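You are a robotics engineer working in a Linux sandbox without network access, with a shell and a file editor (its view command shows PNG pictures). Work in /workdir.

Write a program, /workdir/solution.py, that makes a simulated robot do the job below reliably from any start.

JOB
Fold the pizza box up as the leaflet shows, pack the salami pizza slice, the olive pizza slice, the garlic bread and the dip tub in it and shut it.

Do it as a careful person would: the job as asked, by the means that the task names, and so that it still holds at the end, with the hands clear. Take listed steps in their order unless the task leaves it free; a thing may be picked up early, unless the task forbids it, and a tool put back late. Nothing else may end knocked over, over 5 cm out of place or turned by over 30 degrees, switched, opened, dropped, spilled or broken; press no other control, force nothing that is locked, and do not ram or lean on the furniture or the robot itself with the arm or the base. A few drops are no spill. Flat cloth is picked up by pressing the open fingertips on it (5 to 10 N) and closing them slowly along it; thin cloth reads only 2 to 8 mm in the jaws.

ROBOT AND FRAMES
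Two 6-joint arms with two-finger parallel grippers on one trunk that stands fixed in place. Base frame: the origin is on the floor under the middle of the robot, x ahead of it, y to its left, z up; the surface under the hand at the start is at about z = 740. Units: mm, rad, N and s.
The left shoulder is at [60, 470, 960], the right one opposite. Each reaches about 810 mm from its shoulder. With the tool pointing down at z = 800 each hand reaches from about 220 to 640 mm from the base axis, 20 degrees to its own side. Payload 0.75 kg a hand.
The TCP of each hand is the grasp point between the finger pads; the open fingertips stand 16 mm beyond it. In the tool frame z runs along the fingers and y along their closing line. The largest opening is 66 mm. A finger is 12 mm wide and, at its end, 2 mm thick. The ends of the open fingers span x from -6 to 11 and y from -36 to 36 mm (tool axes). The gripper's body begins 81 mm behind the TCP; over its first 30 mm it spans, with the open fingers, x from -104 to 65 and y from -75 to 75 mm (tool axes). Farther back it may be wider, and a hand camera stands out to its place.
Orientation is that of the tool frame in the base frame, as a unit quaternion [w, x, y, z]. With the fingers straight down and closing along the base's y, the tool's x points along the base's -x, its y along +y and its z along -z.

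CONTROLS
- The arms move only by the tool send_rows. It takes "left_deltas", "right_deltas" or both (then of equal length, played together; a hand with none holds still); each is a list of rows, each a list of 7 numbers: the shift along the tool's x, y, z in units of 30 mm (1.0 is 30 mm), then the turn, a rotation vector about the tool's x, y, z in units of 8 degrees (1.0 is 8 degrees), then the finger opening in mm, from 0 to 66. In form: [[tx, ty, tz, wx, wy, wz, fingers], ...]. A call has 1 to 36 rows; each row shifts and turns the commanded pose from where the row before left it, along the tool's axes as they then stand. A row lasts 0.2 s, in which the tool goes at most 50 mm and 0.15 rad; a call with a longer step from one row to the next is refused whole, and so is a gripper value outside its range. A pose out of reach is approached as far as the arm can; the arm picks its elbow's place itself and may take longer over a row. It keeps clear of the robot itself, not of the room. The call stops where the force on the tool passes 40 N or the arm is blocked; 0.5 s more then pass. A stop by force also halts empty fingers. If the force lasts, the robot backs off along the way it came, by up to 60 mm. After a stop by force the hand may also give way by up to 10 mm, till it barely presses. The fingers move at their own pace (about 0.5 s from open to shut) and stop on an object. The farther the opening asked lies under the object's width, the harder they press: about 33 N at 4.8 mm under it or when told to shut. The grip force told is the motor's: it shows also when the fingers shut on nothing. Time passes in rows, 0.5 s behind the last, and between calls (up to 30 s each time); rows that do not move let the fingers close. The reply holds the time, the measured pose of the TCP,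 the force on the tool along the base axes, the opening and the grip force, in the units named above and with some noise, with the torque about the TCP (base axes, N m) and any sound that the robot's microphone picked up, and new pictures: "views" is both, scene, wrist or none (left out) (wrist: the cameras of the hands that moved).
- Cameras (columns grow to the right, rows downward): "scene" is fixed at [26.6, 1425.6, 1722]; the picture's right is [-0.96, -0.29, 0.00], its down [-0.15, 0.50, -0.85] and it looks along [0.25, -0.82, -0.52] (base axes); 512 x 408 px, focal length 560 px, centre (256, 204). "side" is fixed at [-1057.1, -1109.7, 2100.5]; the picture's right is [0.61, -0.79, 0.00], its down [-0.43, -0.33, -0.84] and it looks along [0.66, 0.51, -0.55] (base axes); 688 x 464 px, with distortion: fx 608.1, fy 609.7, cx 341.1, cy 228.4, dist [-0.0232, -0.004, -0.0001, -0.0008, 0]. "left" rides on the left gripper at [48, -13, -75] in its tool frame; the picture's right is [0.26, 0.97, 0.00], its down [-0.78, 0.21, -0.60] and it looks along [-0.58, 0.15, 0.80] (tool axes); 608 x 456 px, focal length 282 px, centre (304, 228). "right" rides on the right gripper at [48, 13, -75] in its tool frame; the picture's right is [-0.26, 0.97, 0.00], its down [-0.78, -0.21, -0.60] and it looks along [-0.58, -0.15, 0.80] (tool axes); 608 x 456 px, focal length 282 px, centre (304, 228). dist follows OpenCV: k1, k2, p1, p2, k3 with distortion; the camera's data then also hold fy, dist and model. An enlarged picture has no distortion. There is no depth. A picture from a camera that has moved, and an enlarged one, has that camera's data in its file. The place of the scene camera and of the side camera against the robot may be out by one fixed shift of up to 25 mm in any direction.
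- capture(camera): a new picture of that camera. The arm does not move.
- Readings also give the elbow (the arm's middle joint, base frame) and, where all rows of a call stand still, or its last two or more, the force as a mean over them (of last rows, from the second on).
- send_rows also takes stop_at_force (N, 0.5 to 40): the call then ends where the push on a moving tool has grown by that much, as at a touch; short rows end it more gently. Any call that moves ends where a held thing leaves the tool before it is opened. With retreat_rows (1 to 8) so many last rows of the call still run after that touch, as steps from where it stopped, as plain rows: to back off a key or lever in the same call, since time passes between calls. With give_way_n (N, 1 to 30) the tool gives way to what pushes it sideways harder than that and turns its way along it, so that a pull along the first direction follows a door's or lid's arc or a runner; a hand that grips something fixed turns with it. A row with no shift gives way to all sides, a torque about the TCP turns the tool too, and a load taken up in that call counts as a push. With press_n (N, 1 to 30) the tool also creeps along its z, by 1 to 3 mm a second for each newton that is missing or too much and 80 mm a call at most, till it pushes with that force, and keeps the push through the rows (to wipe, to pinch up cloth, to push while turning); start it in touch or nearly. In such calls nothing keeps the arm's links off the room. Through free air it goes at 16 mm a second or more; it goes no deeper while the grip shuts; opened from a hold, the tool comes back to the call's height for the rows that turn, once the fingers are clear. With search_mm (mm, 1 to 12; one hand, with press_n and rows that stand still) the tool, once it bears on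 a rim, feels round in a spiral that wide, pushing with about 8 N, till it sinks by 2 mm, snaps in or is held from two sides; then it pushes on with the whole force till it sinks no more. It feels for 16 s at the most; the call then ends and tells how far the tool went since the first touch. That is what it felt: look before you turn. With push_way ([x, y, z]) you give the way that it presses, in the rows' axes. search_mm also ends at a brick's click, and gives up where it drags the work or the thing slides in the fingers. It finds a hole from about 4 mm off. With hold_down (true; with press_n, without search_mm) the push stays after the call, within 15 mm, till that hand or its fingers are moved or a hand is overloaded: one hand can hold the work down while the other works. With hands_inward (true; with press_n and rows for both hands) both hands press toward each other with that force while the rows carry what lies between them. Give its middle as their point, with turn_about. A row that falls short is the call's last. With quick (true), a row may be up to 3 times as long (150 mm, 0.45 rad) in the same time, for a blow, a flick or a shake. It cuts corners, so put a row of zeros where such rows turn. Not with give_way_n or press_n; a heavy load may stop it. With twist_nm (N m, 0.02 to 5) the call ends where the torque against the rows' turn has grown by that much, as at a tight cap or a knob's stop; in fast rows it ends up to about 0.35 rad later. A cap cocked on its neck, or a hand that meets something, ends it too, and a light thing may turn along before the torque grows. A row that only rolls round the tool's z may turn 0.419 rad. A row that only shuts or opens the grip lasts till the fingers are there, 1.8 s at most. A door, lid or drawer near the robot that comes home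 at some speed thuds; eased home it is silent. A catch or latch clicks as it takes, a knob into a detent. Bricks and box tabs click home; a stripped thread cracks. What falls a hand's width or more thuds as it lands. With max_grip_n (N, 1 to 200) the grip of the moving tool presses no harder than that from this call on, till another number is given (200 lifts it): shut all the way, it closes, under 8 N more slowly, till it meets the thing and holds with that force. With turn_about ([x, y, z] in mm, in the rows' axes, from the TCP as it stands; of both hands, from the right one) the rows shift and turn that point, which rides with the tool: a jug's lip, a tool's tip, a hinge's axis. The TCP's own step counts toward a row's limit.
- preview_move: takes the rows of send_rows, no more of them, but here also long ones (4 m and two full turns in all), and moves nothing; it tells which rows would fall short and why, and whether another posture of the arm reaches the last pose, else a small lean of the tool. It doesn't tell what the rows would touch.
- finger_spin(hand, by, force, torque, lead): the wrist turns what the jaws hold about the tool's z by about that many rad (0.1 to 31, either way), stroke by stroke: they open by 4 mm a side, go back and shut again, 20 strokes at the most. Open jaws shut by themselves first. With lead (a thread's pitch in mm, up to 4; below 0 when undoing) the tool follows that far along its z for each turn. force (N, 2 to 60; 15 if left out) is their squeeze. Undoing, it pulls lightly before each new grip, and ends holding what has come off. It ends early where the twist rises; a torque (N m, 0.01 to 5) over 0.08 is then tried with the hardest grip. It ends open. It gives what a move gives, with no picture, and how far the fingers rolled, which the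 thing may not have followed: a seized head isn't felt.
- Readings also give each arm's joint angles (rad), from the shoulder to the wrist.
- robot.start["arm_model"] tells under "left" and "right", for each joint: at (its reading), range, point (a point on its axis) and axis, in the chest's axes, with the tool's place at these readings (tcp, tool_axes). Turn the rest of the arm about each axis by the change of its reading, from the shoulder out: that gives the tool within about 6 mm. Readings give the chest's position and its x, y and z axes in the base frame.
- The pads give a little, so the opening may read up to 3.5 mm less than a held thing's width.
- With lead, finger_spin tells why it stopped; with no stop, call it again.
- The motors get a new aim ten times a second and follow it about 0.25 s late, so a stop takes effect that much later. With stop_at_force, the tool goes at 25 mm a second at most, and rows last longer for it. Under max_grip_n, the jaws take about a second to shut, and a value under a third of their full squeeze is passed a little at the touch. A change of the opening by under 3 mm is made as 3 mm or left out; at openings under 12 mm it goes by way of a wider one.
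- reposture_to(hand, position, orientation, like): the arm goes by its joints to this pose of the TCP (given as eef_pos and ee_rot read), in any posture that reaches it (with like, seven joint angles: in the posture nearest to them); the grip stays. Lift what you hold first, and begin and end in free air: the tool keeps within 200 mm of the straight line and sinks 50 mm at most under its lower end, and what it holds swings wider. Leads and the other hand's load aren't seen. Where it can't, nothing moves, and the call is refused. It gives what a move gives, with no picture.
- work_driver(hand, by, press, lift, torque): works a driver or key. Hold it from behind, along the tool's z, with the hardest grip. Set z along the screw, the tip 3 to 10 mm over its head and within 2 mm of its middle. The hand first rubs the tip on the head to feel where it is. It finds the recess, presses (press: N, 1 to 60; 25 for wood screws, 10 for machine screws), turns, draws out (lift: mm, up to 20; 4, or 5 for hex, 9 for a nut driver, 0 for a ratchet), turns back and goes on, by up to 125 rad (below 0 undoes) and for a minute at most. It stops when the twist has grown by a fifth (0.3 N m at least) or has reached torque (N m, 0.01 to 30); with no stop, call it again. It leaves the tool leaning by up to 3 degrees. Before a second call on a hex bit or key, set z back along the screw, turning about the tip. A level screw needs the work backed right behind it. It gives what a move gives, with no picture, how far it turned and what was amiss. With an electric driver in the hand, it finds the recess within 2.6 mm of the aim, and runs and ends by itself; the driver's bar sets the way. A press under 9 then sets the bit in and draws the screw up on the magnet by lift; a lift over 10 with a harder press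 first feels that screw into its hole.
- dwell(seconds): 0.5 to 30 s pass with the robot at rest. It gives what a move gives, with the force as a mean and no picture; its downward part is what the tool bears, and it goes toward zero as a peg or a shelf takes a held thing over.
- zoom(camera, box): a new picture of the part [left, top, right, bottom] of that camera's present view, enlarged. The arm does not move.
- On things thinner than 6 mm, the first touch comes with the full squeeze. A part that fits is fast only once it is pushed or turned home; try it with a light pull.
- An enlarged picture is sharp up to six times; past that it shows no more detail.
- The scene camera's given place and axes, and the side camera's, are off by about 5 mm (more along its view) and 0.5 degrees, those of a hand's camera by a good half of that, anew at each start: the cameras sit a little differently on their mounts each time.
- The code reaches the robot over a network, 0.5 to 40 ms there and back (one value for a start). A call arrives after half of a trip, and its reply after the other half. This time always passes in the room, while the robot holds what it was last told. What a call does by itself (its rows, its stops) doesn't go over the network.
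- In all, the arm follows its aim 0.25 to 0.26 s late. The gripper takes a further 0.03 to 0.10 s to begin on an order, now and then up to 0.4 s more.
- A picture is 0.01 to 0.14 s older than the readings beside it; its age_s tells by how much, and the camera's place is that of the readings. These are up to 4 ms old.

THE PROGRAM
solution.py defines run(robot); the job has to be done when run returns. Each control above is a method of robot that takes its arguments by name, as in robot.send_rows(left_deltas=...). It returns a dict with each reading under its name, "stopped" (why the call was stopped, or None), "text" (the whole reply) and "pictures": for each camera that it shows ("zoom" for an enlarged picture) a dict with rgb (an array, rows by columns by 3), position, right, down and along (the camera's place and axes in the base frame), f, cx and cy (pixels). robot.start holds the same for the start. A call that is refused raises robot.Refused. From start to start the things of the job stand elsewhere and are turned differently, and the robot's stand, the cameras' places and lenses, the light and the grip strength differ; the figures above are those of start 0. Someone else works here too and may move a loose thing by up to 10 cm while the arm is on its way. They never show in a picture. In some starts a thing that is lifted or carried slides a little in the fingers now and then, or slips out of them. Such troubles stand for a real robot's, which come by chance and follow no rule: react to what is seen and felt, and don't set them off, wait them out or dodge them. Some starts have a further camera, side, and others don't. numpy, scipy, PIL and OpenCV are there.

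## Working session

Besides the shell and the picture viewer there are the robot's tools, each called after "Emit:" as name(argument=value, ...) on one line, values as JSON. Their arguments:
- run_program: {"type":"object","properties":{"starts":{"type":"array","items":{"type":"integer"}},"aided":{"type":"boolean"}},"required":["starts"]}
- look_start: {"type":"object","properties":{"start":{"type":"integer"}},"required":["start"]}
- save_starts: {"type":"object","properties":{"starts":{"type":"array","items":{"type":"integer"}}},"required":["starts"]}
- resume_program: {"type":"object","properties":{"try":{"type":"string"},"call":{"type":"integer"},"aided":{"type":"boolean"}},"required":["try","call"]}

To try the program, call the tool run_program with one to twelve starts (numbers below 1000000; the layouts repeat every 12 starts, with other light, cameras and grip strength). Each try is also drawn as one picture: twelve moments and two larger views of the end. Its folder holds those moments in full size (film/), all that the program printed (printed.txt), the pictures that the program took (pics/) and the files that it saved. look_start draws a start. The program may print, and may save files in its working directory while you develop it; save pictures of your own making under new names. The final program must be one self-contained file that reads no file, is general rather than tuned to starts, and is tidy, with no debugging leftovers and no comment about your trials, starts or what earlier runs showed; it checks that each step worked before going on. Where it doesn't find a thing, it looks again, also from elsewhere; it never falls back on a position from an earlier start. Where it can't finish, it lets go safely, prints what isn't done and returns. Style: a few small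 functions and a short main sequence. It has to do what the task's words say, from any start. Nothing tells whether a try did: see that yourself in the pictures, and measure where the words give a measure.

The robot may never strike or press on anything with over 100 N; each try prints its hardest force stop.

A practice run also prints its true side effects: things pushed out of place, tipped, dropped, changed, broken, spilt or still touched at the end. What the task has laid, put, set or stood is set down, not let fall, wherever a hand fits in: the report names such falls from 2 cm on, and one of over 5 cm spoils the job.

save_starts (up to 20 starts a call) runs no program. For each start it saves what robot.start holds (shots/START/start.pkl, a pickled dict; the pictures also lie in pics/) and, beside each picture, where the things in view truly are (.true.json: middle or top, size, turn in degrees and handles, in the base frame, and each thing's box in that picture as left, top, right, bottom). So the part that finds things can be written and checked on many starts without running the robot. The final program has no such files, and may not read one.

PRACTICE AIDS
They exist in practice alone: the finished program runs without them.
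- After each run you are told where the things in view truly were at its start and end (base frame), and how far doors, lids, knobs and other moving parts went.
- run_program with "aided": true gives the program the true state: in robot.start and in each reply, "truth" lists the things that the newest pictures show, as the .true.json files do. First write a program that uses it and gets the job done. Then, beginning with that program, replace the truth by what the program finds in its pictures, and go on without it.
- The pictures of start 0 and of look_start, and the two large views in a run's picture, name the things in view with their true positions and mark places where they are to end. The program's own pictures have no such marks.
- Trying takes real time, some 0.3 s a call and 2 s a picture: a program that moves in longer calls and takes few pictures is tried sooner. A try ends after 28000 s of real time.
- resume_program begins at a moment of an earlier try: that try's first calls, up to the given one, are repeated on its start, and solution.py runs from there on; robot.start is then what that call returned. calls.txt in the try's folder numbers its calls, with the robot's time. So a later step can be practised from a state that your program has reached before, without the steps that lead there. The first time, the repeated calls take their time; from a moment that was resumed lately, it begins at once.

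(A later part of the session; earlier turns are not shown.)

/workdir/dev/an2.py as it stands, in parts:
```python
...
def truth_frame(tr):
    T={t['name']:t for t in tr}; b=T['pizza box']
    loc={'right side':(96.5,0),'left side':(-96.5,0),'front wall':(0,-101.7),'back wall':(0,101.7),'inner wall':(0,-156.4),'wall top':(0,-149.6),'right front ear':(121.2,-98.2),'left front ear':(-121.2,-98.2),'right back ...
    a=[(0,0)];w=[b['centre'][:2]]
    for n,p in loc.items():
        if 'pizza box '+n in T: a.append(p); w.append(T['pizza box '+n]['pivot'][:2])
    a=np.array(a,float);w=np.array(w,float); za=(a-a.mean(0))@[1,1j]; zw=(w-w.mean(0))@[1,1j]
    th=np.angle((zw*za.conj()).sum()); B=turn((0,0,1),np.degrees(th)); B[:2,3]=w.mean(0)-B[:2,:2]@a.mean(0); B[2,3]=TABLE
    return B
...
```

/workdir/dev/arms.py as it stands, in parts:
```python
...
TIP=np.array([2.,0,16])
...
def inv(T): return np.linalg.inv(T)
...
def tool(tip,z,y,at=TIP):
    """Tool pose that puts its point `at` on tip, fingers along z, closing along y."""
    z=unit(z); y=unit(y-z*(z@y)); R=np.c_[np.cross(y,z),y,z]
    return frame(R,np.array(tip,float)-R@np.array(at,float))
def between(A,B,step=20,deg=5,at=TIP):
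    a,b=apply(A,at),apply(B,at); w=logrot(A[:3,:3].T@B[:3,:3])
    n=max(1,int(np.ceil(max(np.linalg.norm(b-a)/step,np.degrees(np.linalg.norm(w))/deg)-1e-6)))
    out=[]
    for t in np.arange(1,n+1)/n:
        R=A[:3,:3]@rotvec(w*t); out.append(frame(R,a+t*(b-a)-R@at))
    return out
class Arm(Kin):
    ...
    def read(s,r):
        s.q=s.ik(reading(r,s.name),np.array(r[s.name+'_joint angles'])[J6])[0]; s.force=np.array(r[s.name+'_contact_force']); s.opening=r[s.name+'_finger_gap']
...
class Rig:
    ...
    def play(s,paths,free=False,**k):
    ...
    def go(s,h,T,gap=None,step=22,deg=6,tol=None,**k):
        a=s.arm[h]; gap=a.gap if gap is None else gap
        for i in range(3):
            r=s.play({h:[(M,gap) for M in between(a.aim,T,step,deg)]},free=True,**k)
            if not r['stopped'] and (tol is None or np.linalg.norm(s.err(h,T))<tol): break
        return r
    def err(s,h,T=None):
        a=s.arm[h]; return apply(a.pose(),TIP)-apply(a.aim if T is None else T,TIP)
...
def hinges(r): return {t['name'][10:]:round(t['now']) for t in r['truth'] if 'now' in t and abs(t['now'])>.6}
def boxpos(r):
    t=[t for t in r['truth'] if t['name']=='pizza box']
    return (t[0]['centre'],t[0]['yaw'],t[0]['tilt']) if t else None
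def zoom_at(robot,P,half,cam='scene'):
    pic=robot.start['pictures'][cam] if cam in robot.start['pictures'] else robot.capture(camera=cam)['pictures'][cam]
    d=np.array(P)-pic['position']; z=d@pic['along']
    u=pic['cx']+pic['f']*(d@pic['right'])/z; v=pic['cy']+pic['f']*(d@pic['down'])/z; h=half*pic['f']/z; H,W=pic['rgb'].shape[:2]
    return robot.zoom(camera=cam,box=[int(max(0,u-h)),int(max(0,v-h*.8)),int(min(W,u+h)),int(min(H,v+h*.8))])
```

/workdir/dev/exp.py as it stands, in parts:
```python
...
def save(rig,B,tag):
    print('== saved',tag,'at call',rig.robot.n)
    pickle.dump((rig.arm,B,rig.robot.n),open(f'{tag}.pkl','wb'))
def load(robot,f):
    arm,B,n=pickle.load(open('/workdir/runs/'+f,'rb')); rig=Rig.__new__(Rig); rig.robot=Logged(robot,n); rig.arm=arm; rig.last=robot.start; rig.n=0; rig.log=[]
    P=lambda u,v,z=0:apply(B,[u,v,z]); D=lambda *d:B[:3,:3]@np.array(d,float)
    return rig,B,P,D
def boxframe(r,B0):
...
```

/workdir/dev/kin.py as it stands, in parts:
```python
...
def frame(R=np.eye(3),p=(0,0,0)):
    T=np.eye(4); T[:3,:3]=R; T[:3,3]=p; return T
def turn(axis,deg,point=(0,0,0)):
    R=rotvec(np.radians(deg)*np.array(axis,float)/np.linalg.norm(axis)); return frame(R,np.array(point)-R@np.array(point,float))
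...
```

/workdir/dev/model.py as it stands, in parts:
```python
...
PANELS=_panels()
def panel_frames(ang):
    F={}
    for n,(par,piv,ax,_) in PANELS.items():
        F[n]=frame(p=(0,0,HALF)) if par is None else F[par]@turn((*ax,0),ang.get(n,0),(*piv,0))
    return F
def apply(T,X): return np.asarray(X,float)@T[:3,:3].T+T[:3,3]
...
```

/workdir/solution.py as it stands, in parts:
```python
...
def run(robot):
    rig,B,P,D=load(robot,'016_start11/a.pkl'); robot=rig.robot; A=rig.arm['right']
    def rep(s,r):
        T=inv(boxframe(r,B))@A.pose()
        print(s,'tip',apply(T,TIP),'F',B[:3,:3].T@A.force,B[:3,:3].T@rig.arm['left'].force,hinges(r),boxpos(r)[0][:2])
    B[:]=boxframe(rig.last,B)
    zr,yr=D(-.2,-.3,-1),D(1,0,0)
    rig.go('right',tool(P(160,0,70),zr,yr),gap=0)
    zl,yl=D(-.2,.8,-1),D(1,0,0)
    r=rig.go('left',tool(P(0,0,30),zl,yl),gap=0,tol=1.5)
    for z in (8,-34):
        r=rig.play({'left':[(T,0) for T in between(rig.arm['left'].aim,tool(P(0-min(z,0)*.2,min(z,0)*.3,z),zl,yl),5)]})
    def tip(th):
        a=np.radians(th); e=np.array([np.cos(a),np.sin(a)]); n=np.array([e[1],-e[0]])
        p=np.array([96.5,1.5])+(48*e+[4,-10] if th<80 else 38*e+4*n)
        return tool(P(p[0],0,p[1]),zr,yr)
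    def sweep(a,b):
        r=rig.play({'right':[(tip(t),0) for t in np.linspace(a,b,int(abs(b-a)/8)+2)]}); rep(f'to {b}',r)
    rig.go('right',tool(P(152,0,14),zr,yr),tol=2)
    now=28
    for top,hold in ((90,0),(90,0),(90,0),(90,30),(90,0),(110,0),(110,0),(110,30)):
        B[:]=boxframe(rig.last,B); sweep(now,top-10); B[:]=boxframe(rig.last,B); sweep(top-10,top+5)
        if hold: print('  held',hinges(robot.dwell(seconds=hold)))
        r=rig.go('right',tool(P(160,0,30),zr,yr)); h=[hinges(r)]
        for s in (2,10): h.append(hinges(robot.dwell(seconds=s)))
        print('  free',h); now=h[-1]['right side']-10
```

Emit:
resume_program(try="016_start11", call=30, aided=true)

```text
start 11: the program ran to its end; ended at 274 s after 50 calls; force stops 0; side effects: pizza box is still touched; picture: runs/018_start11/film.png
truly, at the start (base frame, mm): pizza box middle [463.0, -104.0, 741.0], turned 176.0 degrees; salami pizza slice middle [687.0, 292.0, 762.0], turned -165.0 degrees; pizza box inside top [463.0, -106.0, 743.0], turned 176.0 degrees; olive pizza slice middle [599.0, 254.0, 762.0], turned 10.0 degrees; garlic bread middle [508.0, 243.0, 761.0], turned 108.0 degrees; dip tub middle [431.0, 227.0, 763.0], turned 102.0 degrees; pizza board middle [569.0, 257.0, 746.0], turned 102.0 degrees; pizza box right side middle [342.0, -97.0, 741.0], turned to 0.0 degrees (shut 90.0, open 0.0); pizza box right front ear middle [350.0, 30.0, 741.0], turned to -0.0 degrees (shut 90.0, open 0.0); pizza box right back ear middle [335.0, -222.0, 741.0], turned to 0.0 degrees (shut 90.0, open 0.0); pizza box front wall middle [470.0, 21.0, 741.0], turned to -0.0 degrees (shut 90.0, open 0.0); pizza box wall top middle [472.0, 49.0, 741.0], turned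 to 0.0 degrees (shut 90.0, open 0.0); pizza box inner wall middle [474.0, 75.0, 741.0], turned to 0.0 degrees (shut 90.0, open 0.0); pizza box back wall middle [455.0, -230.0, 741.0], turned to -0.0 degrees (shut 90.0, open 0.0); pizza box right lid wing middle [336.0, -346.0, 741.0], turned to 0.0 degrees (shut 90.0, open 0.0); pizza box left side middle [583.0, -112.0, 741.0], turned to 0.0 degrees (shut 90.0, open 0.0)
truly, at the end (base frame, mm): pizza box middle [492.0, -91.0, 741.0], turned 176.0 degrees; salami pizza slice middle [687.0, 292.0, 762.0], turned -165.0 degrees; pizza box inside top [492.0, -92.0, 743.0], turned 176.0 degrees; olive pizza slice middle [599.0, 254.0, 762.0], turned 10.0 degrees; garlic bread middle [508.0, 243.0, 761.0], turned 108.0 degrees; dip tub middle [431.0, 227.0, 763.0], turned 102.0 degrees; pizza box right side middle [382.0, -84.0, 761.0], turned to 55.2 degrees (shut 90.0, open 0.0); pizza box front wall middle [500.0, 35.0, 742.0], turned to 0.2 degrees (shut 90.0, open 0.0); pizza box left side middle [613.0, -98.0, 742.0], turned to 0.1 degrees (shut 90.0, open 0.0); pizza box right back ear middle [374.0, -208.0, 761.0], turned to 0.1 degrees (shut 90.0, open 0.0); pizza box back wall middle [484.0, -216.0, 741.0], turned to 0.1 degrees (shut 90.0, open 0.0); pizza box wall top middle [502.0, 62.0, 742.0], turned to -0.0 degrees (shut 90.0, open 0.0); pizza box right front ear middle [390.0, 44.0, 761.0], turned to -0.0 degrees (shut 90.0, open 0.0); pizza box inner wall middle [504.0, 89.0, 742.0], turned to -0.0 degrees (shut 90.0, open 0.0); pizza box left front ear middle [621.0, 29.0, 742.0], turned to 0.2 degrees (shut 90.0, open 0.0); pizza box left back ear middle [605.0, -223.0, 742.0], turned to 0.1 degrees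 (shut 90.0, open 0.0)
truly, parts that move: pizza box right side turns from 90 (shut) to 0 (open) degrees: 0 at the start, 0 to 94.9 on the way, 55.2 at the end; pizza box right front ear turns from 90 (shut) to 0 (open) degrees: -0 at the start, -0 to -0 on the way, -0 at the end; pizza box right back ear turns from 90 (shut) to 0 (open) degrees: 0 at the start, 0 to 0.1 on the way, 0.1 at the end; pizza box front wall turns from 90 (shut) to 0 (open) degrees: -0 at the start, -0 to 0.4 on the way, 0.2 at the end; pizza box wall top turns from 90 (shut) to 0 (open) degrees: 0 at the start, 0 to 0 on the way, -0 at the end; pizza box inner wall turns from 90 (shut) to 0 (open) degrees: 0 at the start, 0 to 0 on the way, -0 at the end; pizza box back wall turns from 90 (shut) to 0 (open) degrees: -0 at the start, -0 to 0.1 on the way, 0.1 at the end; pizza box right lid wing turns from 90 (shut) to 0 (open) degrees: 0 at the start, 0 to 0 on the way, 0 at the end
to 80 tip [121.8   0.5  37.2] F [14.6 13.   6.3] [-1.   1.7 17.6] {'right side': 65} [482.0, -98.0]
to 95 tip [99.7 -0.7 41.6] F [12.9 13.5  8. ] [-0.3  0.3 17.4] {'right side': 93} [482.0, -98.0]
  free [{'right side': 44}, {'right side': 44}, {'right side': 44}]
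to 80 tip [110.6  -5.6  47.2] F [12.8 12.6  9.8] [-0.4  1.  17. ] {'right side': 77} [482.0, -98.0]
to 95 tip [100.   -5.8  47.8] F [11.8 12.1  8. ] [ 0.8 -1.1 17.8] {'right side': 90} [482.0, -98.0]
  free [{'right side': 46}, {'right side': 46}, {'right side': 46}]
to 80 tip [111.8  -4.5  46. ] F [13.1 13.6  9.7] [-0.   0.3 17.8] {'right side': 76} [482.0, -98.0]
to 95 tip [101.2  -4.7  47.3] F [11.4 12.   7.3] [ 0.5  0.3 16.7] {'right side': 89} [482.0, -98.0]
  free [{'right side': 46}, {'right side': 46}, {'right side': 46}]
to 80 tip [111.6  -4.6  46.7] F [13.2 14.7  9.6] [-0.2  1.3 17.3] {'right side': 76} [482.0, -98.0]
to 95 tip [101.5  -4.9  47.6] F [12.4 12.6  8.9] [-0.5  0.6 17.7] {'right side': 88} [482.0, -98.0]
  held {'right side': 92}
  free [{'right side': 53}, {'right side': 53}, {'right side': 53}]
to 80 tip [111.   -4.7  46.4] F [12.5 11.7  9.1] [-0.5  1.  16.1] {'right side': 77} [483.0, -98.0]
to 95 tip [100.8  -4.8  47. ] F [11.4 10.6  8.1] [ 0.2  0.3 16.8] {'right side': 90} [483.0, -98.0]
  free [{'right side': 53}, {'right side': 53}, {'right side': 53}]
to 100 tip [97.6 -4.2 47.1] F [12.1 11.9  7.9] [ 0.6  0.7 17. ] {'right side': 94} [483.0, -98.0]
to 115 tip [96.9 -4.  46.6] F [21.8 17.  14.7] [-1.7  0.1 17.8] {'right side': 94} [485.0, -96.0]
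  free [{'right side': 54}, {'right side': 54}, {'right side': 54}]
to 100 tip [97.2 -5.3 46.1] F [13.6 11.2  7.8] [-0.7 -0.9 16.8] {'right side': 94} [485.0, -96.0]
to 115 tip [96.7 -4.7 45.9] F [22.8 18.9 15.5] [-2.3 -0.8 16.2] {'right side': 94} [487.0, -94.0]
  free [{'right side': 54}, {'right side': 54}, {'right side': 54}]
to 100 tip [97.1 -4.5 47. ] F [12.8 12.4  8.5] [-2.  -1.6 17.1] {'right side': 94} [488.0, -94.0]
to 115 tip [96.5 -4.9 46.5] F [23.3 20.2 15.8] [-3.8 -1.4 16.4] {'right side': 94} [490.0, -92.0]
  held {'right side': 95}
  free [{'right side': 55}, {'right side': 55}, {'right side': 55}]
```

```bash
cd /workdir; python3 - <<'EOF'
s=open('solution.py').read()
s=s.replace("zl,yl=D(-.2,.8,-1),D(1,0,0)","zl,yl=D(-.2,.7,-1),D(-1,0,0)")
s=s.replace("P(0,0,30)","P(-40,0,30)").replace("P(0-min(z,0)*.2,","P(-40-min(z,0)*.2,")
s=s.replace("((90,0),(90,0),(90,0),(90,30),(90,0),(110,0),(110,0),(110,30))","((105,0),(120,0),(135,0),(135,0),(135,4),(135,10),(135,30),(150,0),(150,10))")
s=s.replace("r=rig.go('right',tool(P(160,0,30),zr,yr)); h=[hinges(r)]\n        for s in (2,10)","r=rig.go('right',tool(P(160,0,30),zr,yr)); h=[hinges(r)]\n        for s in (10,)")
s=s.replace("38*e+4*n","33*e+4*n").replace("rep(f'to {b}',r)","b>a+20 or rep(f'to {b}',r)").replace("zl,yl=D(-.2,.7,-1),D(-1,0,0)","zl,yl=D(-.2,.7,-1),D(1,0,0)")
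open('solution.py','w').write(s)
EOF
```

```text
(no output)
```

Emit:
resume_program(try="016_start11", call=30, aided=true)

```text
start 11: the program ran to its end; ended at 279 s after 48 calls; force stops 0; side effects: none; picture: runs/019_start11/film.png
truly, at the start (base frame, mm): pizza box middle [463.0, -104.0, 741.0], turned 176.0 degrees; salami pizza slice middle [687.0, 292.0, 762.0], turned -165.0 degrees; pizza box inside top [463.0, -106.0, 743.0], turned 176.0 degrees; olive pizza slice middle [599.0, 254.0, 762.0], turned 10.0 degrees; garlic bread middle [508.0, 243.0, 761.0], turned 108.0 degrees; dip tub middle [431.0, 227.0, 763.0], turned 102.0 degrees; pizza board middle [569.0, 257.0, 746.0], turned 102.0 degrees; pizza box right side middle [342.0, -97.0, 741.0], turned to 0.0 degrees (shut 90.0, open 0.0); pizza box right front ear middle [350.0, 30.0, 741.0], turned to -0.0 degrees (shut 90.0, open 0.0); pizza box right back ear middle [335.0, -222.0, 741.0], turned to 0.0 degrees (shut 90.0, open 0.0); pizza box front wall middle [470.0, 21.0, 741.0], turned to -0.0 degrees (shut 90.0, open 0.0); pizza box wall top middle [472.0, 49.0, 741.0], turned to 0.0 degrees (shut 90.0, open 0.0); pizza box inner wall middle [474.0, 75.0, 741.0], turned to 0.0 degrees (shut 90.0, open 0.0); pizza box back wall middle [455.0, -230.0, 741.0], turned to -0.0 degrees (shut 90.0, open 0.0); pizza box right lid wing middle [336.0, -346.0, 741.0], turned to 0.0 degrees (shut 90.0, open 0.0); pizza box left side middle [583.0, -112.0, 741.0], turned to 0.0 degrees (shut 90.0, open 0.0)
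truly, at the end (base frame, mm): pizza box middle [538.0, -118.0, 742.0], turned 170.0 degrees; salami pizza slice middle [687.0, 292.0, 762.0], turned -165.0 degrees; pizza box inside top [538.0, -120.0, 743.0], turned 170.0 degrees; olive pizza slice middle [599.0, 254.0, 762.0], turned 10.0 degrees; garlic bread middle [508.0, 243.0, 761.0], turned 108.0 degrees; dip tub middle [431.0, 227.0, 763.0], turned 102.0 degrees; pizza box right side middle [421.0, -97.0, 752.0], turned to 24.9 degrees (shut 90.0, open 0.0); pizza box right front ear middle [445.0, 29.0, 752.0], turned to -0.0 degrees (shut 90.0, open 0.0); pizza box right back ear middle [399.0, -220.0, 752.0], turned to 0.1 degrees (shut 90.0, open 0.0); pizza box front wall middle [561.0, 6.0, 742.0], turned to 0.1 degrees (shut 90.0, open 0.0); pizza box wall top middle [566.0, 33.0, 742.0], turned to -0.0 degrees (shut 90.0, open 0.0); pizza box inner wall middle [570.0, 59.0, 742.0], turned to -0.0 degrees (shut 90.0, open 0.0); pizza box back wall middle [515.0, -242.0, 741.0], turned to -0.0 degrees (shut 90.0, open 0.0); pizza box right lid wing middle [384.0, -343.0, 742.0], turned to 0.0 degrees (shut 90.0, open 0.0); pizza box left front ear middle [679.0, -15.0, 742.0], turned to 0.1 degrees (shut 90.0, open 0.0); pizza box left side middle [656.0, -140.0, 742.0], turned to 0.1 degrees (shut 90.0, open 0.0)
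truly, parts that move: pizza box right side turns from 90 (shut) to 0 (open) degrees: 0 at the start, 0 to 28.3 on the way, 24.9 at the end; pizza box right front ear turns from 90 (shut) to 0 (open) degrees: -0 at the start, -0 to -0 on the way, -0 at the end; pizza box right back ear turns from 90 (shut) to 0 (open) degrees: 0 at the start, 0 to 0.1 on the way, 0.1 at the end; pizza box front wall turns from 90 (shut) to 0 (open) degrees: -0 at the start, -0 to 0.2 on the way, 0.1 at the end; pizza box wall top turns from 90 (shut) to 0 (open) degrees: 0 at the start, 0 to 0 on the way, -0 at the end; pizza box inner wall turns from 90 (shut) to 0 (open) degrees: 0 at the start, 0 to 0 on the way, -0 at the end; pizza box back wall turns from 90 (shut) to 0 (open) degrees: -0 at the start, -0 to -0 on the way, -0 at the end; pizza box right lid wing turns from 90 (shut) to 0 (open) degrees: 0 at the start, 0 to 0 on the way, 0 at the end
   !! out of reach left 22.2 [514.9 -37.1 799.5]
to 110 tip [89.5  0.1 34.5] F [ 9.6 10.3  3.8] [11.3 -9.2 -0.7] {'right side': 28} [488.0, -99.0]
  free [{'right side': 26}, {'right side': 26}]
to 125 tip [82.1 -2.3 33.4] F [ 9.2 10.6  4.4] [ 4.8 -2.9 -0.3] {'right side': 26} [493.0, -101.0]
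  free [{'right side': 26}, {'right side': 26}]
to 140 tip [75.7 -0.8 28.3] F [ 9.6 10.5  4.7] [ 1.1 -2.3  0.5] {'right side': 26} [501.0, -104.0]
  free [{'right side': 26}, {'right side': 26}]
to 140 tip [76.6 -1.9 28.7] F [ 8.9 10.2  3.7] [ 1.3 -0.2 -1.2] {'right side': 26} [508.0, -106.0]
  free [{'right side': 26}, {'right side': 26}]
to 140 tip [77.1 -1.6 29.2] F [ 8.5 11.   5.1] [ 0.5 -1.4 -0.9] {'right side': 26} [514.0, -108.0]
  held {'right side': 26}
  free [{'right side': 26}, {'right side': 26}]
to 140 tip [74.5 -1.  30.5] F [ 9.6 11.7  4.8] [-0.  -0.4  0.3] {'right side': 26} [521.0, -111.0]
  held {'right side': 26}
  free [{'right side': 26}, {'right side': 26}]
to 140 tip [74.7 -2.3 29.5] F [ 9.7 11.8  3.5] [0.  0.  0.6] {'right side': 26} [528.0, -113.0]
  held {'right side': 26}
  free [{'right side': 26}, {'right side': 26}]
to 155 tip [68.7 -6.4 25.1] F [2.9 0.5 5.8] [-2.3 -1.4 -2.1] {'right side': 26} [536.0, -117.0]
  free [{'right side': 25}, {'right side': 25}]
to 155 tip [71.7 -6.9 25.5] F [12.   9.3  5.6] [-2.4 -2.  -0.5] {'right side': 25} [540.0, -119.0]
  held {'right side': 25}
  free [{'right side': 25}, {'right side': 25}]
```

```bash
cd /workdir
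cat > tmp/reach.py <<'EOF'
import sys; sys.path.insert(0,'/workdir/dev')
from arms import *
np.set_printoptions(precision=2,suppress=True,linewidth=170)
S=[pickle.load(open(f'/workdir/shots/{i}/start.pkl','rb')) for i in range(12)]
print([np.round(s['arm_model']['right']['point'][1]).tolist() for s in S][:12]); print([np.round(s['chest position']).tolist() for s in S])
st=S[0]; A={h:Arm(st,h) for h in ('left','right')}; print(A['right'].range.T)
def track(h,Ts):
    a=A[h]; out=[]
    p=Ts[0][:3,3]-a.point[1]; w=np.arctan2(p[1],p[0])
    best=None
    for j6 in (-2.5,-1,1,2.5):
        q,e=a.ik(Ts[0],np.array([w,.3,1.2,0,1.5,j6]))
        if best is None or e<best[1]-.1: best=(q,e)
    q=best[0]
    for T in Ts: q,e=a.ik(T,q); out.append((q,e))
    return out
for xc,yc in ((385,-60),):
  B=frame(p=(xc,yc,740))@turn((0,0,1),180)
  for name,h,p,o in (('near',"right",(80,60),(1,0)),('near','left',(80,-70),(1,0)),('far','right',(-80,70),(-1,0)),('far','left',(-80,-80),(-1,0)),('nwing','right',(72,260),(1,0)),('fwing','right',(-72,260),(-1,0)),('flap','right',(0,323),(0,1)),('inner','left',(0,-145),(0,-1))):
    o=np.array([*o,0.])
    for sg in (1,-1):
        Ts=[B@tool((*p,3),np.sin(a)*o-[0,0,np.cos(a)],sg*o,at=[2,-sg*25,16]) for a in np.radians(np.arange(0,61,5))]
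        R=track(h,Ts); ok=[5*i for i,(q,e) in enumerate(R) if e<.5]
        print(name,h,sg,'ok',(ok[0],ok[-1]) if ok else None,R[0][0],R[9][0])
EOF
python3 tmp/reach.py
```

```text
[[60.0, -470.0, 0.0], [60.0, -470.0, 0.0], [60.0, -470.0, 0.0], [60.0, -470.0, 0.0], [60.0, -470.0, 0.0], [60.0, -470.0, 0.0], [60.0, -470.0, 0.0], [60.0, -470.0, 0.0], [60.0, -470.0, 0.0], [60.0, -470.0, 0.0], [60.0, -470.0, 0.0], [60.0, -470.0, 0.0]]
[[0.0, -0.0, 960.0], [0.0, -0.0, 960.0], [0.0, 0.0, 960.0], [0.0, -0.0, 960.0], [0.0, -0.0, 960.0], [0.0, -0.0, 960.0], [-0.0, 0.0, 960.0], [0.0, 0.0, 960.0], [0.0, 0.0, 960.0], [0.0, -0.0, 960.0], [-0.0, -0.0, 960.0], [0.0, 0.0, 960.0]]
[[-3.05 -1.82  0.03 -3.05 -1.83 -3.05]
 [ 3.05  1.22  3.11  3.05  2.2   3.05]]
near right 1 ok (0, 60) [ 1.01  0.57  1.83 -0.    0.74 -0.56] [ 0.75  0.93  1.27  0.5   1.57 -0.99]
near right -1 ok (0, 60) [1.01 0.56 1.84 0.   0.73 2.58] [0.74 0.92 1.29 0.5  1.56 2.14]
near left 1 ok (0, 40) [1.12 0.81 1.35 0.   0.98 2.69] [0.88 1.22 0.56 0.6  1.83 2.45]
near left -1 ok (0, 40) [ 1.13  0.82  1.33 -0.    1.   -0.44] [ 0.88  1.22  0.51  0.6   1.85 -0.68]
far right 1 ok (0, 30) [0.67 0.94 1.09 0.   1.12 2.24] [ 0.9   0.72  1.73 -1.38  0.6   3.05]
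far right -1 ok (0, 60) [ 0.67  0.95  1.07 -0.    1.13 -0.9 ] [ 0.9   0.73  1.72 -1.37  0.6   0.48]
far left 1 ok None [ 0.81  1.07  0.58 -0.    1.37 -0.76] [ 1.02  1.22  0.03 -0.88  2.2  -1.44]
far left -1 ok (10, 35) [0.81 1.09 0.58 0.   1.37 2.38] [ 1.03  0.95  1.24 -1.03  0.78  3.05]
nwing right 1 ok (0, 60) [ 0.59  0.3   2.4  -0.    0.45 -0.98] [ 0.37  0.69  1.81  0.26  1.4  -1.35]
nwing right -1 ok (0, 60) [0.58 0.29 2.41 0.   0.44 2.14] [0.36 0.69 1.82 0.26 1.4  1.79]
fwing right 1 ok (0, 25) [0.34 0.65 1.68 0.   0.82 1.91] [ 0.51  0.5   2.28 -2.33  0.5   3.05]
fwing right -1 ok (0, 60) [ 0.35  0.65  1.67 -0.    0.82 -1.23] [ 0.53  0.5   2.28 -2.31  0.5   1.19]
flap right 1 ok (0, 60) [ 0.19  0.4   2.19 -0.    0.55 -2.95] [ 0.6   0.64  1.92 -0.68  1.19 -2.08]
flap right -1 ok (0, 60) [0.19 0.4  2.17 0.   0.56 0.19] [ 0.6   0.65  1.9  -0.68  1.19  1.05]
inner left 1 ok (0, 35) [0.83 0.75 1.47 0.   0.92 0.83] [ 1.01  1.22  0.03 -0.62  2.2   0.66]
inner left -1 ok (0, 35) [ 0.84  0.74  1.49 -0.    0.91 -2.3 ] [ 1.02  1.22  0.03 -0.64  2.2  -2.51]
```

```bash
cd /workdir; cat > solution.py <<'EOF'
import sys,time; sys.path.insert(0,'/workdir/dev')
from exp import *
def run(robot):
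    rig,B,P,D=load(robot,'011_start11/cal.pkl'); robot=rig.robot; A=rig.arm['right']
    def rep(s,r):
        g=r['right_finger_gap']; T=inv(boxframe(r,B))@A.pose()
        print(s,'in',apply(T,[2,-g/2,16])[[0,2]],'tilt',round(np.degrees(np.arcsin(T[2,1]))),'gap',g,r['right_grip_force'],'F',B[:3,:3].T@A.force,hinges(r))
    rig.go('left',tool((330,250,900),(0,0,-1),(0,1,0)))
    G=frame(p=(385,-60,740))@turn((0,0,1),180)
    at=lambda z:tool((0,60,z),(0,0,-1),(1,0,0))
    rig.go('right',B@at(40),gap=66); rig.go('right',B@at(10),tol=1.5)
    r=rig.play({'right':[(B@at(4),66)]*5},press_n=6); rep('pressed',r)
    r=rig.play({'right':[(T,66) for T in between(A.aim,G@at(4),10,3)]},press_n=6); rep('dragged',r); print(boxpos(r),r['text'][-200:])
    r=rig.go('right',G@at(50)); print(rig.err('right')); B[:]=boxframe(r,B)
    save(rig,B,'drag')
    def pose(d,z,tilt,g):
        a=np.radians(tilt); return tool(P(96.5-d,60,z),D(np.sin(a),0,-np.cos(a)),D(1,0,0),at=[2,-g/2,16])
    for d,t0,t1 in ((12,-2.5,30),(13,-2,42),(17,0,45),(23,0,48),(28,0,48)):
        th=np.radians(hinges(rig.last).get('right side',0))
        rig.go('right',pose(d,60,t0,66),gap=66); B[:]=boxframe(rig.last,B)
        rig.go('right',pose(d,12,t0,66),tol=1.5,step=12)
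        r=rig.play({'right':[(pose(d,4,t0,66),66)]*5},press_n=12); rep('pressed',r)
        r=rig.play({'right':[(A.aim,0)]*2},max_grip_n=9); rep('shut',r)
        g=r['right_finger_gap']; dd=d-(66-g)/2; o=48*np.sin(th)+1
        def gap(t):
            ths=np.radians(np.arange(0,170.)); E=np.c_[d+48*np.cos(ths),48*np.sin(ths)]; a=np.radians(t)
            k=np.argmax(E@[-np.sin(a),np.cos(a)]>=o-1e-6) if (E@[-np.sin(a),np.cos(a)]>=o).any() else min(169,int(90+t))
            return E[k]@[np.cos(a),np.sin(a)]
        for a,b in ((t0,(t0+t1)/2),((t0+t1)/2,t1)):
            r=rig.play({'right':[(pose(dd,4,t,gap(t)),0) for t in np.linspace(a,b,7)[1:]]},press_n=12); rep(f' tilt {b} g {gap(b):.0f}',r)
        r=rig.play({'right':[(pose(dd,12,t1,66),66)]*2})
        r=rig.go('right',pose(d,60,t1/2,66)); rep('free',r)
    save(rig,B,'a')
EOF
```

```text
(no output)
```

Emit:
resume_program(try="011_start11", call=7, aided=true)

```text
start 11: the program ran to its end; ended at 123 s after 55 calls; force stops 0; side effects: none; picture: runs/020_start11/film.png
truly, at the start (base frame, mm): pizza box middle [463.0, -104.0, 741.0], turned 176.0 degrees; salami pizza slice middle [687.0, 292.0, 762.0], turned -165.0 degrees; pizza box inside top [463.0, -106.0, 743.0], turned 176.0 degrees; olive pizza slice middle [599.0, 254.0, 762.0], turned 10.0 degrees; garlic bread middle [508.0, 243.0, 761.0], turned 108.0 degrees; dip tub middle [431.0, 227.0, 763.0], turned 102.0 degrees; pizza board middle [569.0, 257.0, 746.0], turned 102.0 degrees; pizza box right side middle [342.0, -97.0, 741.0], turned to 0.0 degrees (shut 90.0, open 0.0); pizza box right front ear middle [350.0, 30.0, 741.0], turned to -0.0 degrees (shut 90.0, open 0.0); pizza box right back ear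 middle [335.0, -222.0, 741.0], turned to 0.0 degrees (shut 90.0, open 0.0); pizza box front wall middle [470.0, 21.0, 741.0], turned to -0.0 degrees (shut 90.0, open 0.0); pizza box wall top middle [472.0, 49.0, 741.0], turned to 0.0 degrees (shut 90.0, open 0.0); pizza box inner wall middle [474.0, 75.0, 741.0], turned to 0.0 degrees (shut 90.0, open 0.0); pizza box back wall middle [455.0, -230.0, 741.0], turned to -0.0 degrees (shut 90.0, open 0.0); pizza box right lid wing middle [336.0, -346.0, 741.0], turned to 0.0 degrees (shut 90.0, open 0.0); pizza box left side middle [583.0, -112.0, 741.0], turned to 0.0 degrees (shut 90.0, open 0.0)
truly, at the end (base frame, mm): pizza box middle [417.0, -66.0, 741.0], turned 175.0 degrees; salami pizza slice middle [687.0, 292.0, 762.0], turned -165.0 degrees; pizza box inside top [417.0, -67.0, 743.0], turned 175.0 degrees; olive pizza slice middle [599.0, 254.0, 762.0], turned 10.0 degrees; garlic bread middle [508.0, 243.0, 761.0], turned 108.0 degrees; dip tub middle [431.0, 227.0, 763.0], turned 102.0 degrees; pizza box right side middle [314.0, -56.0, 765.0], turned to 72.1 degrees (shut 90.0, open 0.0); pizza box right back ear middle [302.0, -181.0, 764.0], turned to -1.3 degrees (shut 90.0, open 0.0); pizza box back wall middle [406.0, -191.0, 742.0], turned to 0.0 degrees (shut 90.0, open 0.0); pizza box right front ear middle [324.0, 71.0, 764.0], turned to -1.2 degrees (shut 90.0, open 0.0); pizza box right lid wing middle [284.0, -304.0, 742.0], turned to 0.1 degrees (shut 90.0, open 0.0); pizza box lid middle [395.0, -311.0, 742.0], turned to -0.0 degrees (shut 90.0, open 0.0); pizza box front wall middle [428.0, 60.0, 742.0], turned to 0.4 degrees (shut 90.0, open 0.0); pizza box left back ear middle [526.0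, -201.0, 742.0], turned to 0.3 degrees (shut 90.0, open 0.0); pizza box left side middle [537.0, -76.0, 742.0], turned to 0.4 degrees (shut 90.0, open 0.0); pizza box wall top middle [431.0, 87.0, 742.0], turned to -0.1 degrees (shut 90.0, open 0.0)
truly, parts that move: pizza box right side turns from 90 (shut) to 0 (open) degrees: 0 at the start, 0 to 136.1 on the way, 72.1 at the end; pizza box right front ear turns from 90 (shut) to 0 (open) degrees: -0 at the start, -3 to 0.3 on the way, -1.2 at the end; pizza box right back ear turns from 90 (shut) to 0 (open) degrees: 0 at the start, -3 to 0.3 on the way, -1.3 at the end; pizza box front wall turns from 90 (shut) to 0 (open) degrees: -0 at the start, -0 to 0.5 on the way, 0.4 at the end; pizza box wall top turns from 90 (shut) to 0 (open) degrees: 0 at the start, -0.1 to 0 on the way, -0.1 at the end; pizza box inner wall turns from 90 (shut) to 0 (open) degrees: 0 at the start, 0 to 0 on the way, -0 at the end; pizza box back wall turns from 90 (shut) to 0 (open) degrees: -0 at the start, -0 to 0.3 on the way, 0 at the end; pizza box right lid wing turns from 90 (shut) to 0 (open) degrees: 0 at the start, 0 to 0.1 on the way, 0.1 at the end
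01], [0.0, 1.0, 0.0], [-0.0001, 0.0, 1.0]]
[  3.5  -0.5 -19.9]
== saved drag at call 15
pressed in [82.5  5.5] tilt -3 gap 66.1 0.2 F [-1.6 -2.8 16.7] {}
shut in [88.7  4.9] tilt -3 gap 56.5 8.0 F [ 2.9  0.3 15.7] {}
 tilt 13.75 g 59 in [88.8  5.2] tilt 13 gap 55.4 7.7 F [12.6 14.5 18.4] {'right side': 19}
 tilt 30 g 58 in [90.5  6. ] tilt 30 gap 51.8 5.9 F [12.2 13.3 19.1] {'right side': 38}
free in [85.3 45. ] tilt 15 gap 65.9 0.1 F [-10.3 -12.7  -5.8] {'right side': 13}
pressed in [83.1  4.8] tilt -2 gap 66.1 0.4 F [ 0.4 -1.7 17.4] {'right side': 13}
shut in [83.3  4.8] tilt -2 gap 59.2 7.2 F [ 2.7  2.7 11.8] {'right side': 13}
 tilt 20.0 g 57 in [84.2  5.4] tilt 19 gap 56.0 7.5 F [ 9.3 12.3 17.5] {'right side': 41}
 tilt 42 g 53 in [97.9  6.8] tilt 43 gap 42.8 6.9 F [ 8.3  8.6 16.9] {'right side': 59}
free in [90.9 43.7] tilt 22 gap 65.9 0.1 F [-10.4 -13.1  -5.4] {'right side': 30}
pressed in [78.5  4.6] tilt -1 gap 64.8 0.1 F [ 7.3 10.4 17.8] {'right side': 30}
shut in [78.9  4.9] tilt -1 gap 58.0 7.1 F [ 4.3  7.4 16.3] {'right side': 30}
 tilt 22.5 g 52 in [79.8  5.8] tilt 21 gap 49.9 6.0 F [ 8.2 12.1 19.5] {'right side': 63}
 tilt 45 g 42 in [85.9  7. ] tilt 45 gap 36.2 4.8 F [12.  13.4 18.7] {'right side': 93}
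free in [82.6 43.3] tilt 23 gap 66.1 0.0 F [-10.7 -13.   -5.8] {'right side': 44}
pressed in [74.6  4.7] tilt 0 gap 65.0 0.1 F [ 8.9 12.7 16.8] {'right side': 44}
shut in [78.8  5. ] tilt -1 gap 25.0 5.8 F [-2.8  4.2 14.6] {'right side': 78}
 tilt 24.0 g 41 in [84.6  5.6] tilt 23 gap 14.2 5.9 F [ 7.1 12.3 18.8] {'right side': 106}
 tilt 48 g 15 in [91.8  7.1] tilt 49 gap 2.9 8.8 F [17.7 15.1 21.9] {'right side': 136, 'right back ear': -3, 'right front ear': -3}
free in [74.3 39.5] tilt 25 gap 66.1 0.0 F [-11.9 -12.6  -5.2] {'right side': 70, 'right back ear': -1, 'right front ear': -1}
pressed in [68.6  4.6] tilt -1 gap 65.2 0.0 F [10.4 15.9 19.6] {'right side': 70, 'right back ear': -1, 'right front ear': -1}
shut in [69.8  5. ] tilt -2 gap 29.2 8.3 F [-3.1  1.3 14.4] {'right side': 85, 'right back ear': -1, 'right front ear': -1}
 tilt 24.0 g 26 in [72.7  5.9] tilt 23 gap 23.8 3.9 F [ 4.8 10.3 19.1] {'right side': 113, 'right back ear': -1, 'right front ear': -1}
 tilt 48 g 19 in [86.2  7.1] tilt 48 gap 7.0 6.5 F [14.  12.4 20.3] {'right side': 136, 'right back ear': -2, 'right front ear': -2}
free in [70.4 40.6] tilt 25 gap 66.1 0.0 F [-12.3 -14.2  -5.8] {'right side': 72, 'right back ear': -1, 'right front ear': -1}
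== saved a at call 62
```

```bash
cd /workdir
python3 - <<'EOF'
s=open('solution.py').read()
a=s.index("    rig.go('left'"); b=s.index("    def pose(")
s=s[:a]+s[b:]
s=s.replace("011_start11/cal.pkl","020_start11/a.pkl")
s=s.replace("for d,t0,t1 in ((12,-2.5,30),(13,-2,42),(17,0,45),(23,0,48),(28,0,48)):","for d,t0,t1,hold in ((28,0,48,5),(28,0,48,15),(28,0,48,60),(28,0,48,180),(28,0,48,0)):")
s=s.replace("((t0,(t0+t1)/2),((t0+t1)/2,t1))","((t0,t1),)").replace("np.linspace(a,b,7)","np.linspace(a,b,12)")
s=s.replace("; rep('pressed',r)","").replace("; rep('shut',r)","")
s=s.replace("        r=rig.play({'right':[(pose(dd,12","        while hold>0: r=robot.dwell(seconds=min(hold,30)); hold-=30\n        print('  held',hinges(r))\n        r=rig.play({'right':[(pose(dd,12")
s=s.replace("    save(rig,B,'a')","    print([hinges(robot.dwell(seconds=30))['right side'] for i in range(4)]); save(rig,B,'a')")
open('solution.py','w').write(s)
EOF
```

```text
(no output)
```

Emit:
resume_program(try="020_start11", call=62, aided=true)

```text
start 11: the program ran to its end; ended at 593 s after 56 calls; force stops 0; side effects: none; picture: runs/021_start11/film.png
truly, at the start (base frame, mm): pizza box middle [463.0, -104.0, 741.0], turned 176.0 degrees; salami pizza slice middle [687.0, 292.0, 762.0], turned -165.0 degrees; pizza box inside top [463.0, -106.0, 743.0], turned 176.0 degrees; olive pizza slice middle [599.0, 254.0, 762.0], turned 10.0 degrees; garlic bread middle [508.0, 243.0, 761.0], turned 108.0 degrees; dip tub middle [431.0, 227.0, 763.0], turned 102.0 degrees; pizza board middle [569.0, 257.0, 746.0], turned 102.0 degrees; pizza box right side middle [342.0, -97.0, 741.0], turned to 0.0 degrees (shut 90.0, open 0.0); pizza box right front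 ear middle [350.0, 30.0, 741.0], turned to -0.0 degrees (shut 90.0, open 0.0); pizza box right back ear middle [335.0, -222.0, 741.0], turned to 0.0 degrees (shut 90.0, open 0.0); pizza box front wall middle [470.0, 21.0, 741.0], turned to -0.0 degrees (shut 90.0, open 0.0); pizza box wall top middle [472.0, 49.0, 741.0], turned to 0.0 degrees (shut 90.0, open 0.0); pizza box inner wall middle [474.0, 75.0, 741.0], turned to 0.0 degrees (shut 90.0, open 0.0); pizza box back wall middle [455.0, -230.0, 741.0], turned to -0.0 degrees (shut 90.0, open 0.0); pizza box right lid wing middle [336.0, -346.0, 741.0], turned to 0.0 degrees (shut 90.0, open 0.0); pizza box left side middle [583.0, -112.0, 741.0], turned to 0.0 degrees (shut 90.0, open 0.0)
truly, at the end (base frame, mm): pizza box middle [407.0, -62.0, 741.0], turned 174.0 degrees; salami pizza slice middle [687.0, 292.0, 762.0], turned -165.0 degrees; pizza box inside top [407.0, -64.0, 743.0], turned 174.0 degrees; olive pizza slice middle [599.0, 254.0, 762.0], turned 10.0 degrees; garlic bread middle [508.0, 243.0, 761.0], turned 108.0 degrees; dip tub middle [431.0, 227.0, 763.0], turned 102.0 degrees; pizza box right side middle [308.0, -52.0, 765.0], turned to 83.0 degrees (shut 90.0, open 0.0); pizza box right back ear middle [295.0, -176.0, 765.0], turned to -1.1 degrees (shut 90.0, open 0.0); pizza box back wall middle [395.0, -187.0, 742.0], turned to 0.0 degrees (shut 90.0, open 0.0); pizza box right front ear middle [321.0, 75.0, 765.0], turned to -1.0 degrees (shut 90.0, open 0.0); pizza box right lid wing middle [272.0, -299.0, 742.0], turned to 0.1 degrees (shut 90.0, open 0.0); pizza box front wall middle [420.0, 63.0, 742.0], turned to 0.2 degrees (shut 90.0, open 0.0); pizza box lid middle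 [382.0, -307.0, 742.0], turned to -0.0 degrees (shut 90.0, open 0.0); pizza box left side middle [527.0, -74.0, 742.0], turned to 0.3 degrees (shut 90.0, open 0.0); pizza box left back ear middle [515.0, -199.0, 742.0], turned to 0.2 degrees (shut 90.0, open 0.0); pizza box wall top middle [423.0, 90.0, 742.0], turned to -0.1 degrees (shut 90.0, open 0.0)
truly, parts that move: pizza box right side turns from 90 (shut) to 0 (open) degrees: 0 at the start, 0 to 139.2 on the way, 83 at the end; pizza box right front ear turns from 90 (shut) to 0 (open) degrees: -0 at the start, -7.3 to 0.3 on the way, -1 at the end; pizza box right back ear turns from 90 (shut) to 0 (open) degrees: 0 at the start, -7.5 to 0.3 on the way, -1.1 at the end; pizza box front wall turns from 90 (shut) to 0 (open) degrees: -0 at the start, -0 to 0.5 on the way, 0.2 at the end; pizza box wall top turns from 90 (shut) to 0 (open) degrees: 0 at the start, -0.1 to 0 on the way, -0.1 at the end; pizza box inner wall turns from 90 (shut) to 0 (open) degrees: 0 at the start, 0 to 0 on the way, -0 at the end; pizza box back wall turns from 90 (shut) to 0 (open) degrees: -0 at the start, -0 to 0.3 on the way, 0 at the end; pizza box right lid wing turns from 90 (shut) to 0 (open) degrees: 0 at the start, 0 to 0.2 on the way, 0.1 at the end
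 tilt 48 g 19 in [84.   7.3] tilt 48 gap 8.3 6.9 F [ 5.8  5.  17.1] {'right side': 136, 'right back ear': -2, 'right front ear': -2}
  held {'right side': 138, 'right back ear': -5, 'right front ear': -5}
free in [69.4 40.3] tilt 24 gap 66.1 0.0 F [-11.5 -13.2  -6.1] {'right side': 81}
 tilt 48 g 19 in [79.4  7. ] tilt 47 gap 12.1 3.2 F [10.4 10.6 19.8] {'right side': 136, 'right back ear': -2, 'right front ear': -2}
  held {'right side': 139, 'right back ear': -7, 'right front ear': -6}
free in [67.6 42. ] tilt 24 gap 65.5 0.1 F [-11.3 -14.1  -6.3] {'right side': 83}
 tilt 48 g 19 in [81.5  7.5] tilt 48 gap 9.7 5.8 F [ 7.7  7.7 17.4] {'right side': 137, 'right back ear': -4, 'right front ear': -4}
  held {'right side': 139, 'right back ear': -7, 'right front ear': -7}
free in [68.7 42.6] tilt 24 gap 65.7 0.1 F [-11.6 -15.1  -6.8] {'right side': 83}
 tilt 48 g 19 in [80.8  7.2] tilt 48 gap 10.8 4.7 F [11.4 11.4 19. ] {'right side': 136, 'right back ear': -2, 'right front ear': -2}
  held {'right side': 138, 'right back ear': -6, 'right front ear': -6}
free in [72.3 41.4] tilt 24 gap 65.5 0.1 F [-11.9 -13.   -5.9] {'right side': 83}
 tilt 48 g 19 in [81.4  7. ] tilt 48 gap 10.3 5.0 F [12.6 15.1 17.9] {'right side': 136, 'right back ear': -2, 'right front ear': -2}
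  held {'right side': 136, 'right back ear': -2, 'right front ear': -2}
free in [63.7 43.3] tilt 24 gap 66.1 0.1 F [-11.  -14.1  -6.3] {'right side': 83, 'right back ear': -1, 'right front ear': -1}
[83, 83, 83, 83]
== saved a at call 118
```

```bash
cd /workdir
cat > dev/coll.py <<'EOF'
from model import *
def grid(x,y,z,n=9):
    g=np.stack(np.meshgrid(*[np.linspace(a,b,max(2,int(abs(b-a)/n)+2)) for a,b in (x,y,z)],indexing='ij'),-1)
    m=np.ones(g.shape[:3],bool); m[1:-1,1:-1,1:-1]=False; return g[m]
def parts(hand,gap):
    s=1 if hand=='right' else -1
    P={'rail':grid((-28,28),(-75,75),(-112,-81)),'d405':grid((-110,-25),(-22,22),(-150,-92)),'cam':grid((40,65),(s*1,s*25),(-95,-68)),'wrist':grid((-30,30),(-35,35),(-240,-112),14)}
    F=[]
    for z in np.arange(16,-82,-6.):
        t=min(1,(16-z)/71); x0,x1,y1=-3-27*t,7+23*t,2+24*t
        for sg in (1,-1): F+= [(x,sg*(gap/2+y),z) for x in np.linspace(x0,x1,4) for y in (0,y1)]
    P['finger']=np.array(F); return P
def panel_dist(X,F,poly):
    Y=apply(np.linalg.inv(F),X); poly=np.array(poly,float); a=poly; b=np.roll(poly,-1,0); d=b-a
    t=np.clip(((Y[:,None,:2]-a)*d).sum(-1)/(d*d).sum(-1),0,1); e=np.linalg.norm(Y[:,None,:2]-a-t[...,None]*d,axis=-1).min(1)
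    c=((a[:,1]>Y[:,None,1])!=(b[:,1]>Y[:,None,1]))&(Y[:,None,0]<a[:,0]+(Y[:,None,1]-a[:,1])*d[:,0]/np.where(d[:,1]==0,1e-9,d[:,1]))
    e[c.sum(1)%2==1]=0
    return np.hypot(e,np.maximum(abs(Y[:,2])-HALF,0))
def clearance(hand,T,gap,B,ang,fingers=False):
    out=[]; Fs=panel_frames(ang)
    for k,X in parts(hand,gap).items():
        if k=='finger' and not fingers: continue
        X=apply(np.linalg.inv(B)@T,X); out.append((X[:,2].min(),k,'table'))
        for n,F in Fs.items(): out.append((panel_dist(X,F,PANELS[n][3]).min(),k,n))
    return sorted(out)
def hands_gap(Tl,gl,Tr,gr):
    from scipy.spatial import cKDTree
    L=apply(Tl,np.vstack(list(parts('left',gl).values()))); R=apply(Tr,np.vstack(list(parts('right',gr).values())))
    return cKDTree(L).query(R)[0].min()
EOF
cat > dev/steps.py <<'EOF'
from exp import *
from coll import clearance,hands_gap
NAMES={'right side':'near side','left side':'far side','front wall':'front','wall top':'top','inner wall':'inner','back wall':'back','lid':'lid','lid flap':'flap','right lid wing':'near wing','left lid wing':'far wing'}
for a,b in (('right','near'),('left','far')):
    for e in ('front','back'): NAMES[f'{a} {e} ear']=f'{b} {e} ear'
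def short(n): return ''.join(w[0] for w in n.split()) if ' ' in n else n
class Job:
    def __init__(s,robot,f):
        s.rig,s.B,_,_=load(robot,f); s.robot=s.rig.robot; s.arm=s.rig.arm; s.ang=getattr(s.arm['left'],'ang',{}); s.see(robot.start)
    def save(s,tag): s.arm['left'].ang=s.ang; save(s.rig,s.B,tag)
    def see(s,r):
        if r.get('truth'):
            s.now=boxframe(r,s.B)
            for t in r['truth']:
                if 'now' in t: s.ang[NAMES[t['name'][10:]]]=t['now']
        return r
    def look(s): s.B=s.now
    def check(s,h,path):
        T,g=path[-1]; c=clearance(h,T,s.arm[h].opening,s.now,s.ang)[0]
        if c[0]<6: print('   !! close',h,round(c[0]),c[1:])
        d=hands_gap(s.arm['left'].aim,s.arm['left'].opening,s.arm['right'].aim,s.arm['right'].opening)
        if d<20: print('   !! hands',round(d))
    def play(s,h,path,**k):
        path=[(s.B@T,g) for T,g in path]; r=s.see(s.rig.play({h:path},**k)); s.check(h,path); return r
    def go(s,h,T,gap=None,**k):
        r=s.see(s.rig.go(h,s.B@T,gap,**k)); s.check(h,[(s.B@T,gap)]); return r
    def aim(s,h): return inv(s.B)@s.arm[h].aim
    def at(s,h): return inv(s.B)@s.arm[h].pose()
    def line(s,h,T,gap=None,step=8,deg=4,**k):
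        return s.play(h,[(M,s.arm[h].gap if gap is None else gap) for M in between(s.aim(h),T,step,deg)],**k)
    def rise(s,h,dz=60,gap=None): return s.go(h,frame(p=(0,0,dz))@s.aim(h),gap)
    def wait(s,t): return s.see(s.robot.dwell(seconds=t))
    def rep(s,txt,h='right',names=None):
        a=s.arm[h]; T=inv(s.now)@a.pose(); b=boxpos(s.rig.last)
        print(txt,apply(T,TIP).round().astype(int),'g',round(a.opening),'F',round(np.linalg.norm(a.force)),' '.join(f'{short(n)}={v:.0f}' for n,v in s.ang.items() if (abs(v)>2 if names is None else n in names)),s.now[:2,3].round().astype(int),round(np.degrees(np.arctan2(s.now[1,0],s.now[0,0]))%360),f'TILT{b[2]}' if b and b[2] else '')
    def pic(s,p,half=150): zoom_at(s.robot,apply(s.now,p),half)
    def stroke(s,h,F,sg,r,th,tilt,hold=3):
        d=min(25,61-r*np.cos(np.radians(th))); t0=-2.5 if th<5 else 0
        def pose(z,t,g,d=d):
            a=np.radians(t); return F@tool((-d,0,z),(np.sin(a),0,-np.cos(a)),(sg,0,0),at=[2,-sg*g/2,16])
        s.go(h,pose(62,t0,66),66); s.look(); s.go(h,pose(9,t0,66),tol=1.5,step=12)
        s.play(h,[(pose(1,t0,66),66)]*5,press_n=12)
        s.play(h,[(s.aim(h),0)]*2,max_grip_n=9); g=s.arm[h].opening; dd=d-(66-g)/2
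        s.play(h,[(pose(1,t,g,dd),0) for t in np.linspace(t0,tilt,13)[1:]],press_n=12)
        s.wait(hold); s.rep('  top',h)
        s.play(h,[(pose(12,tilt,66,dd),66)]*2); s.go(h,pose(75,tilt/2,66))
    def fold(s,h,name,F,sg,r,goal=79):
        for i in range(6):
            th=s.ang.get(name,0)
            if th>=goal: break
            s.stroke(h,F,sg,r,th,48); s.rep(name,h)
    def hold(s,h,p,z,y,force=10):
        s.go(h,tool((*p,70),z,y),0); s.look(); s.go(h,tool((*p,12),z,y))
        s.play(h,[(tool((*p,4),z,y),0)]*5,press_n=force,hold_down=True,push_way=list(map(float,tool((0,0,0),z,y)[:3,:3].T@[0,0,-1.])))
def edge(p,deg): return frame(p=(*p,3))@turn((0,0,1),deg)
EOF
cat > solution.py <<'EOF'
import sys,time; sys.path.insert(0,'/workdir/dev')
from steps import *
def run(robot):
    J=Job(robot,'021_start11/a.pkl'); J.look()
    # pinch the near wall and set the blank straight
    G=frame(p=(385,-60,740))@turn((0,0,1),180)
    T=tool((100,20,28),(0,0,-1),(1,0,0))
    J.go('right',frame(p=(0,0,50))@T,40); J.go('right',T,40,tol=1.5); J.play('right',[(T,0)]*2,max_grip_n=20); J.rep('pinched')
    J.line('right',inv(J.B)@G@T,step=6,deg=2); J.rep('moved'); J.play('right',[(J.aim('right'),40)]*2); J.rise('right'); J.look(); J.rep('free')
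    J.fold('right','far side',edge((-96.5,70),180),-1,48.3)
    J.pic((0,0,20),220); J.save('a')
EOF
```

```text
(no output)
```

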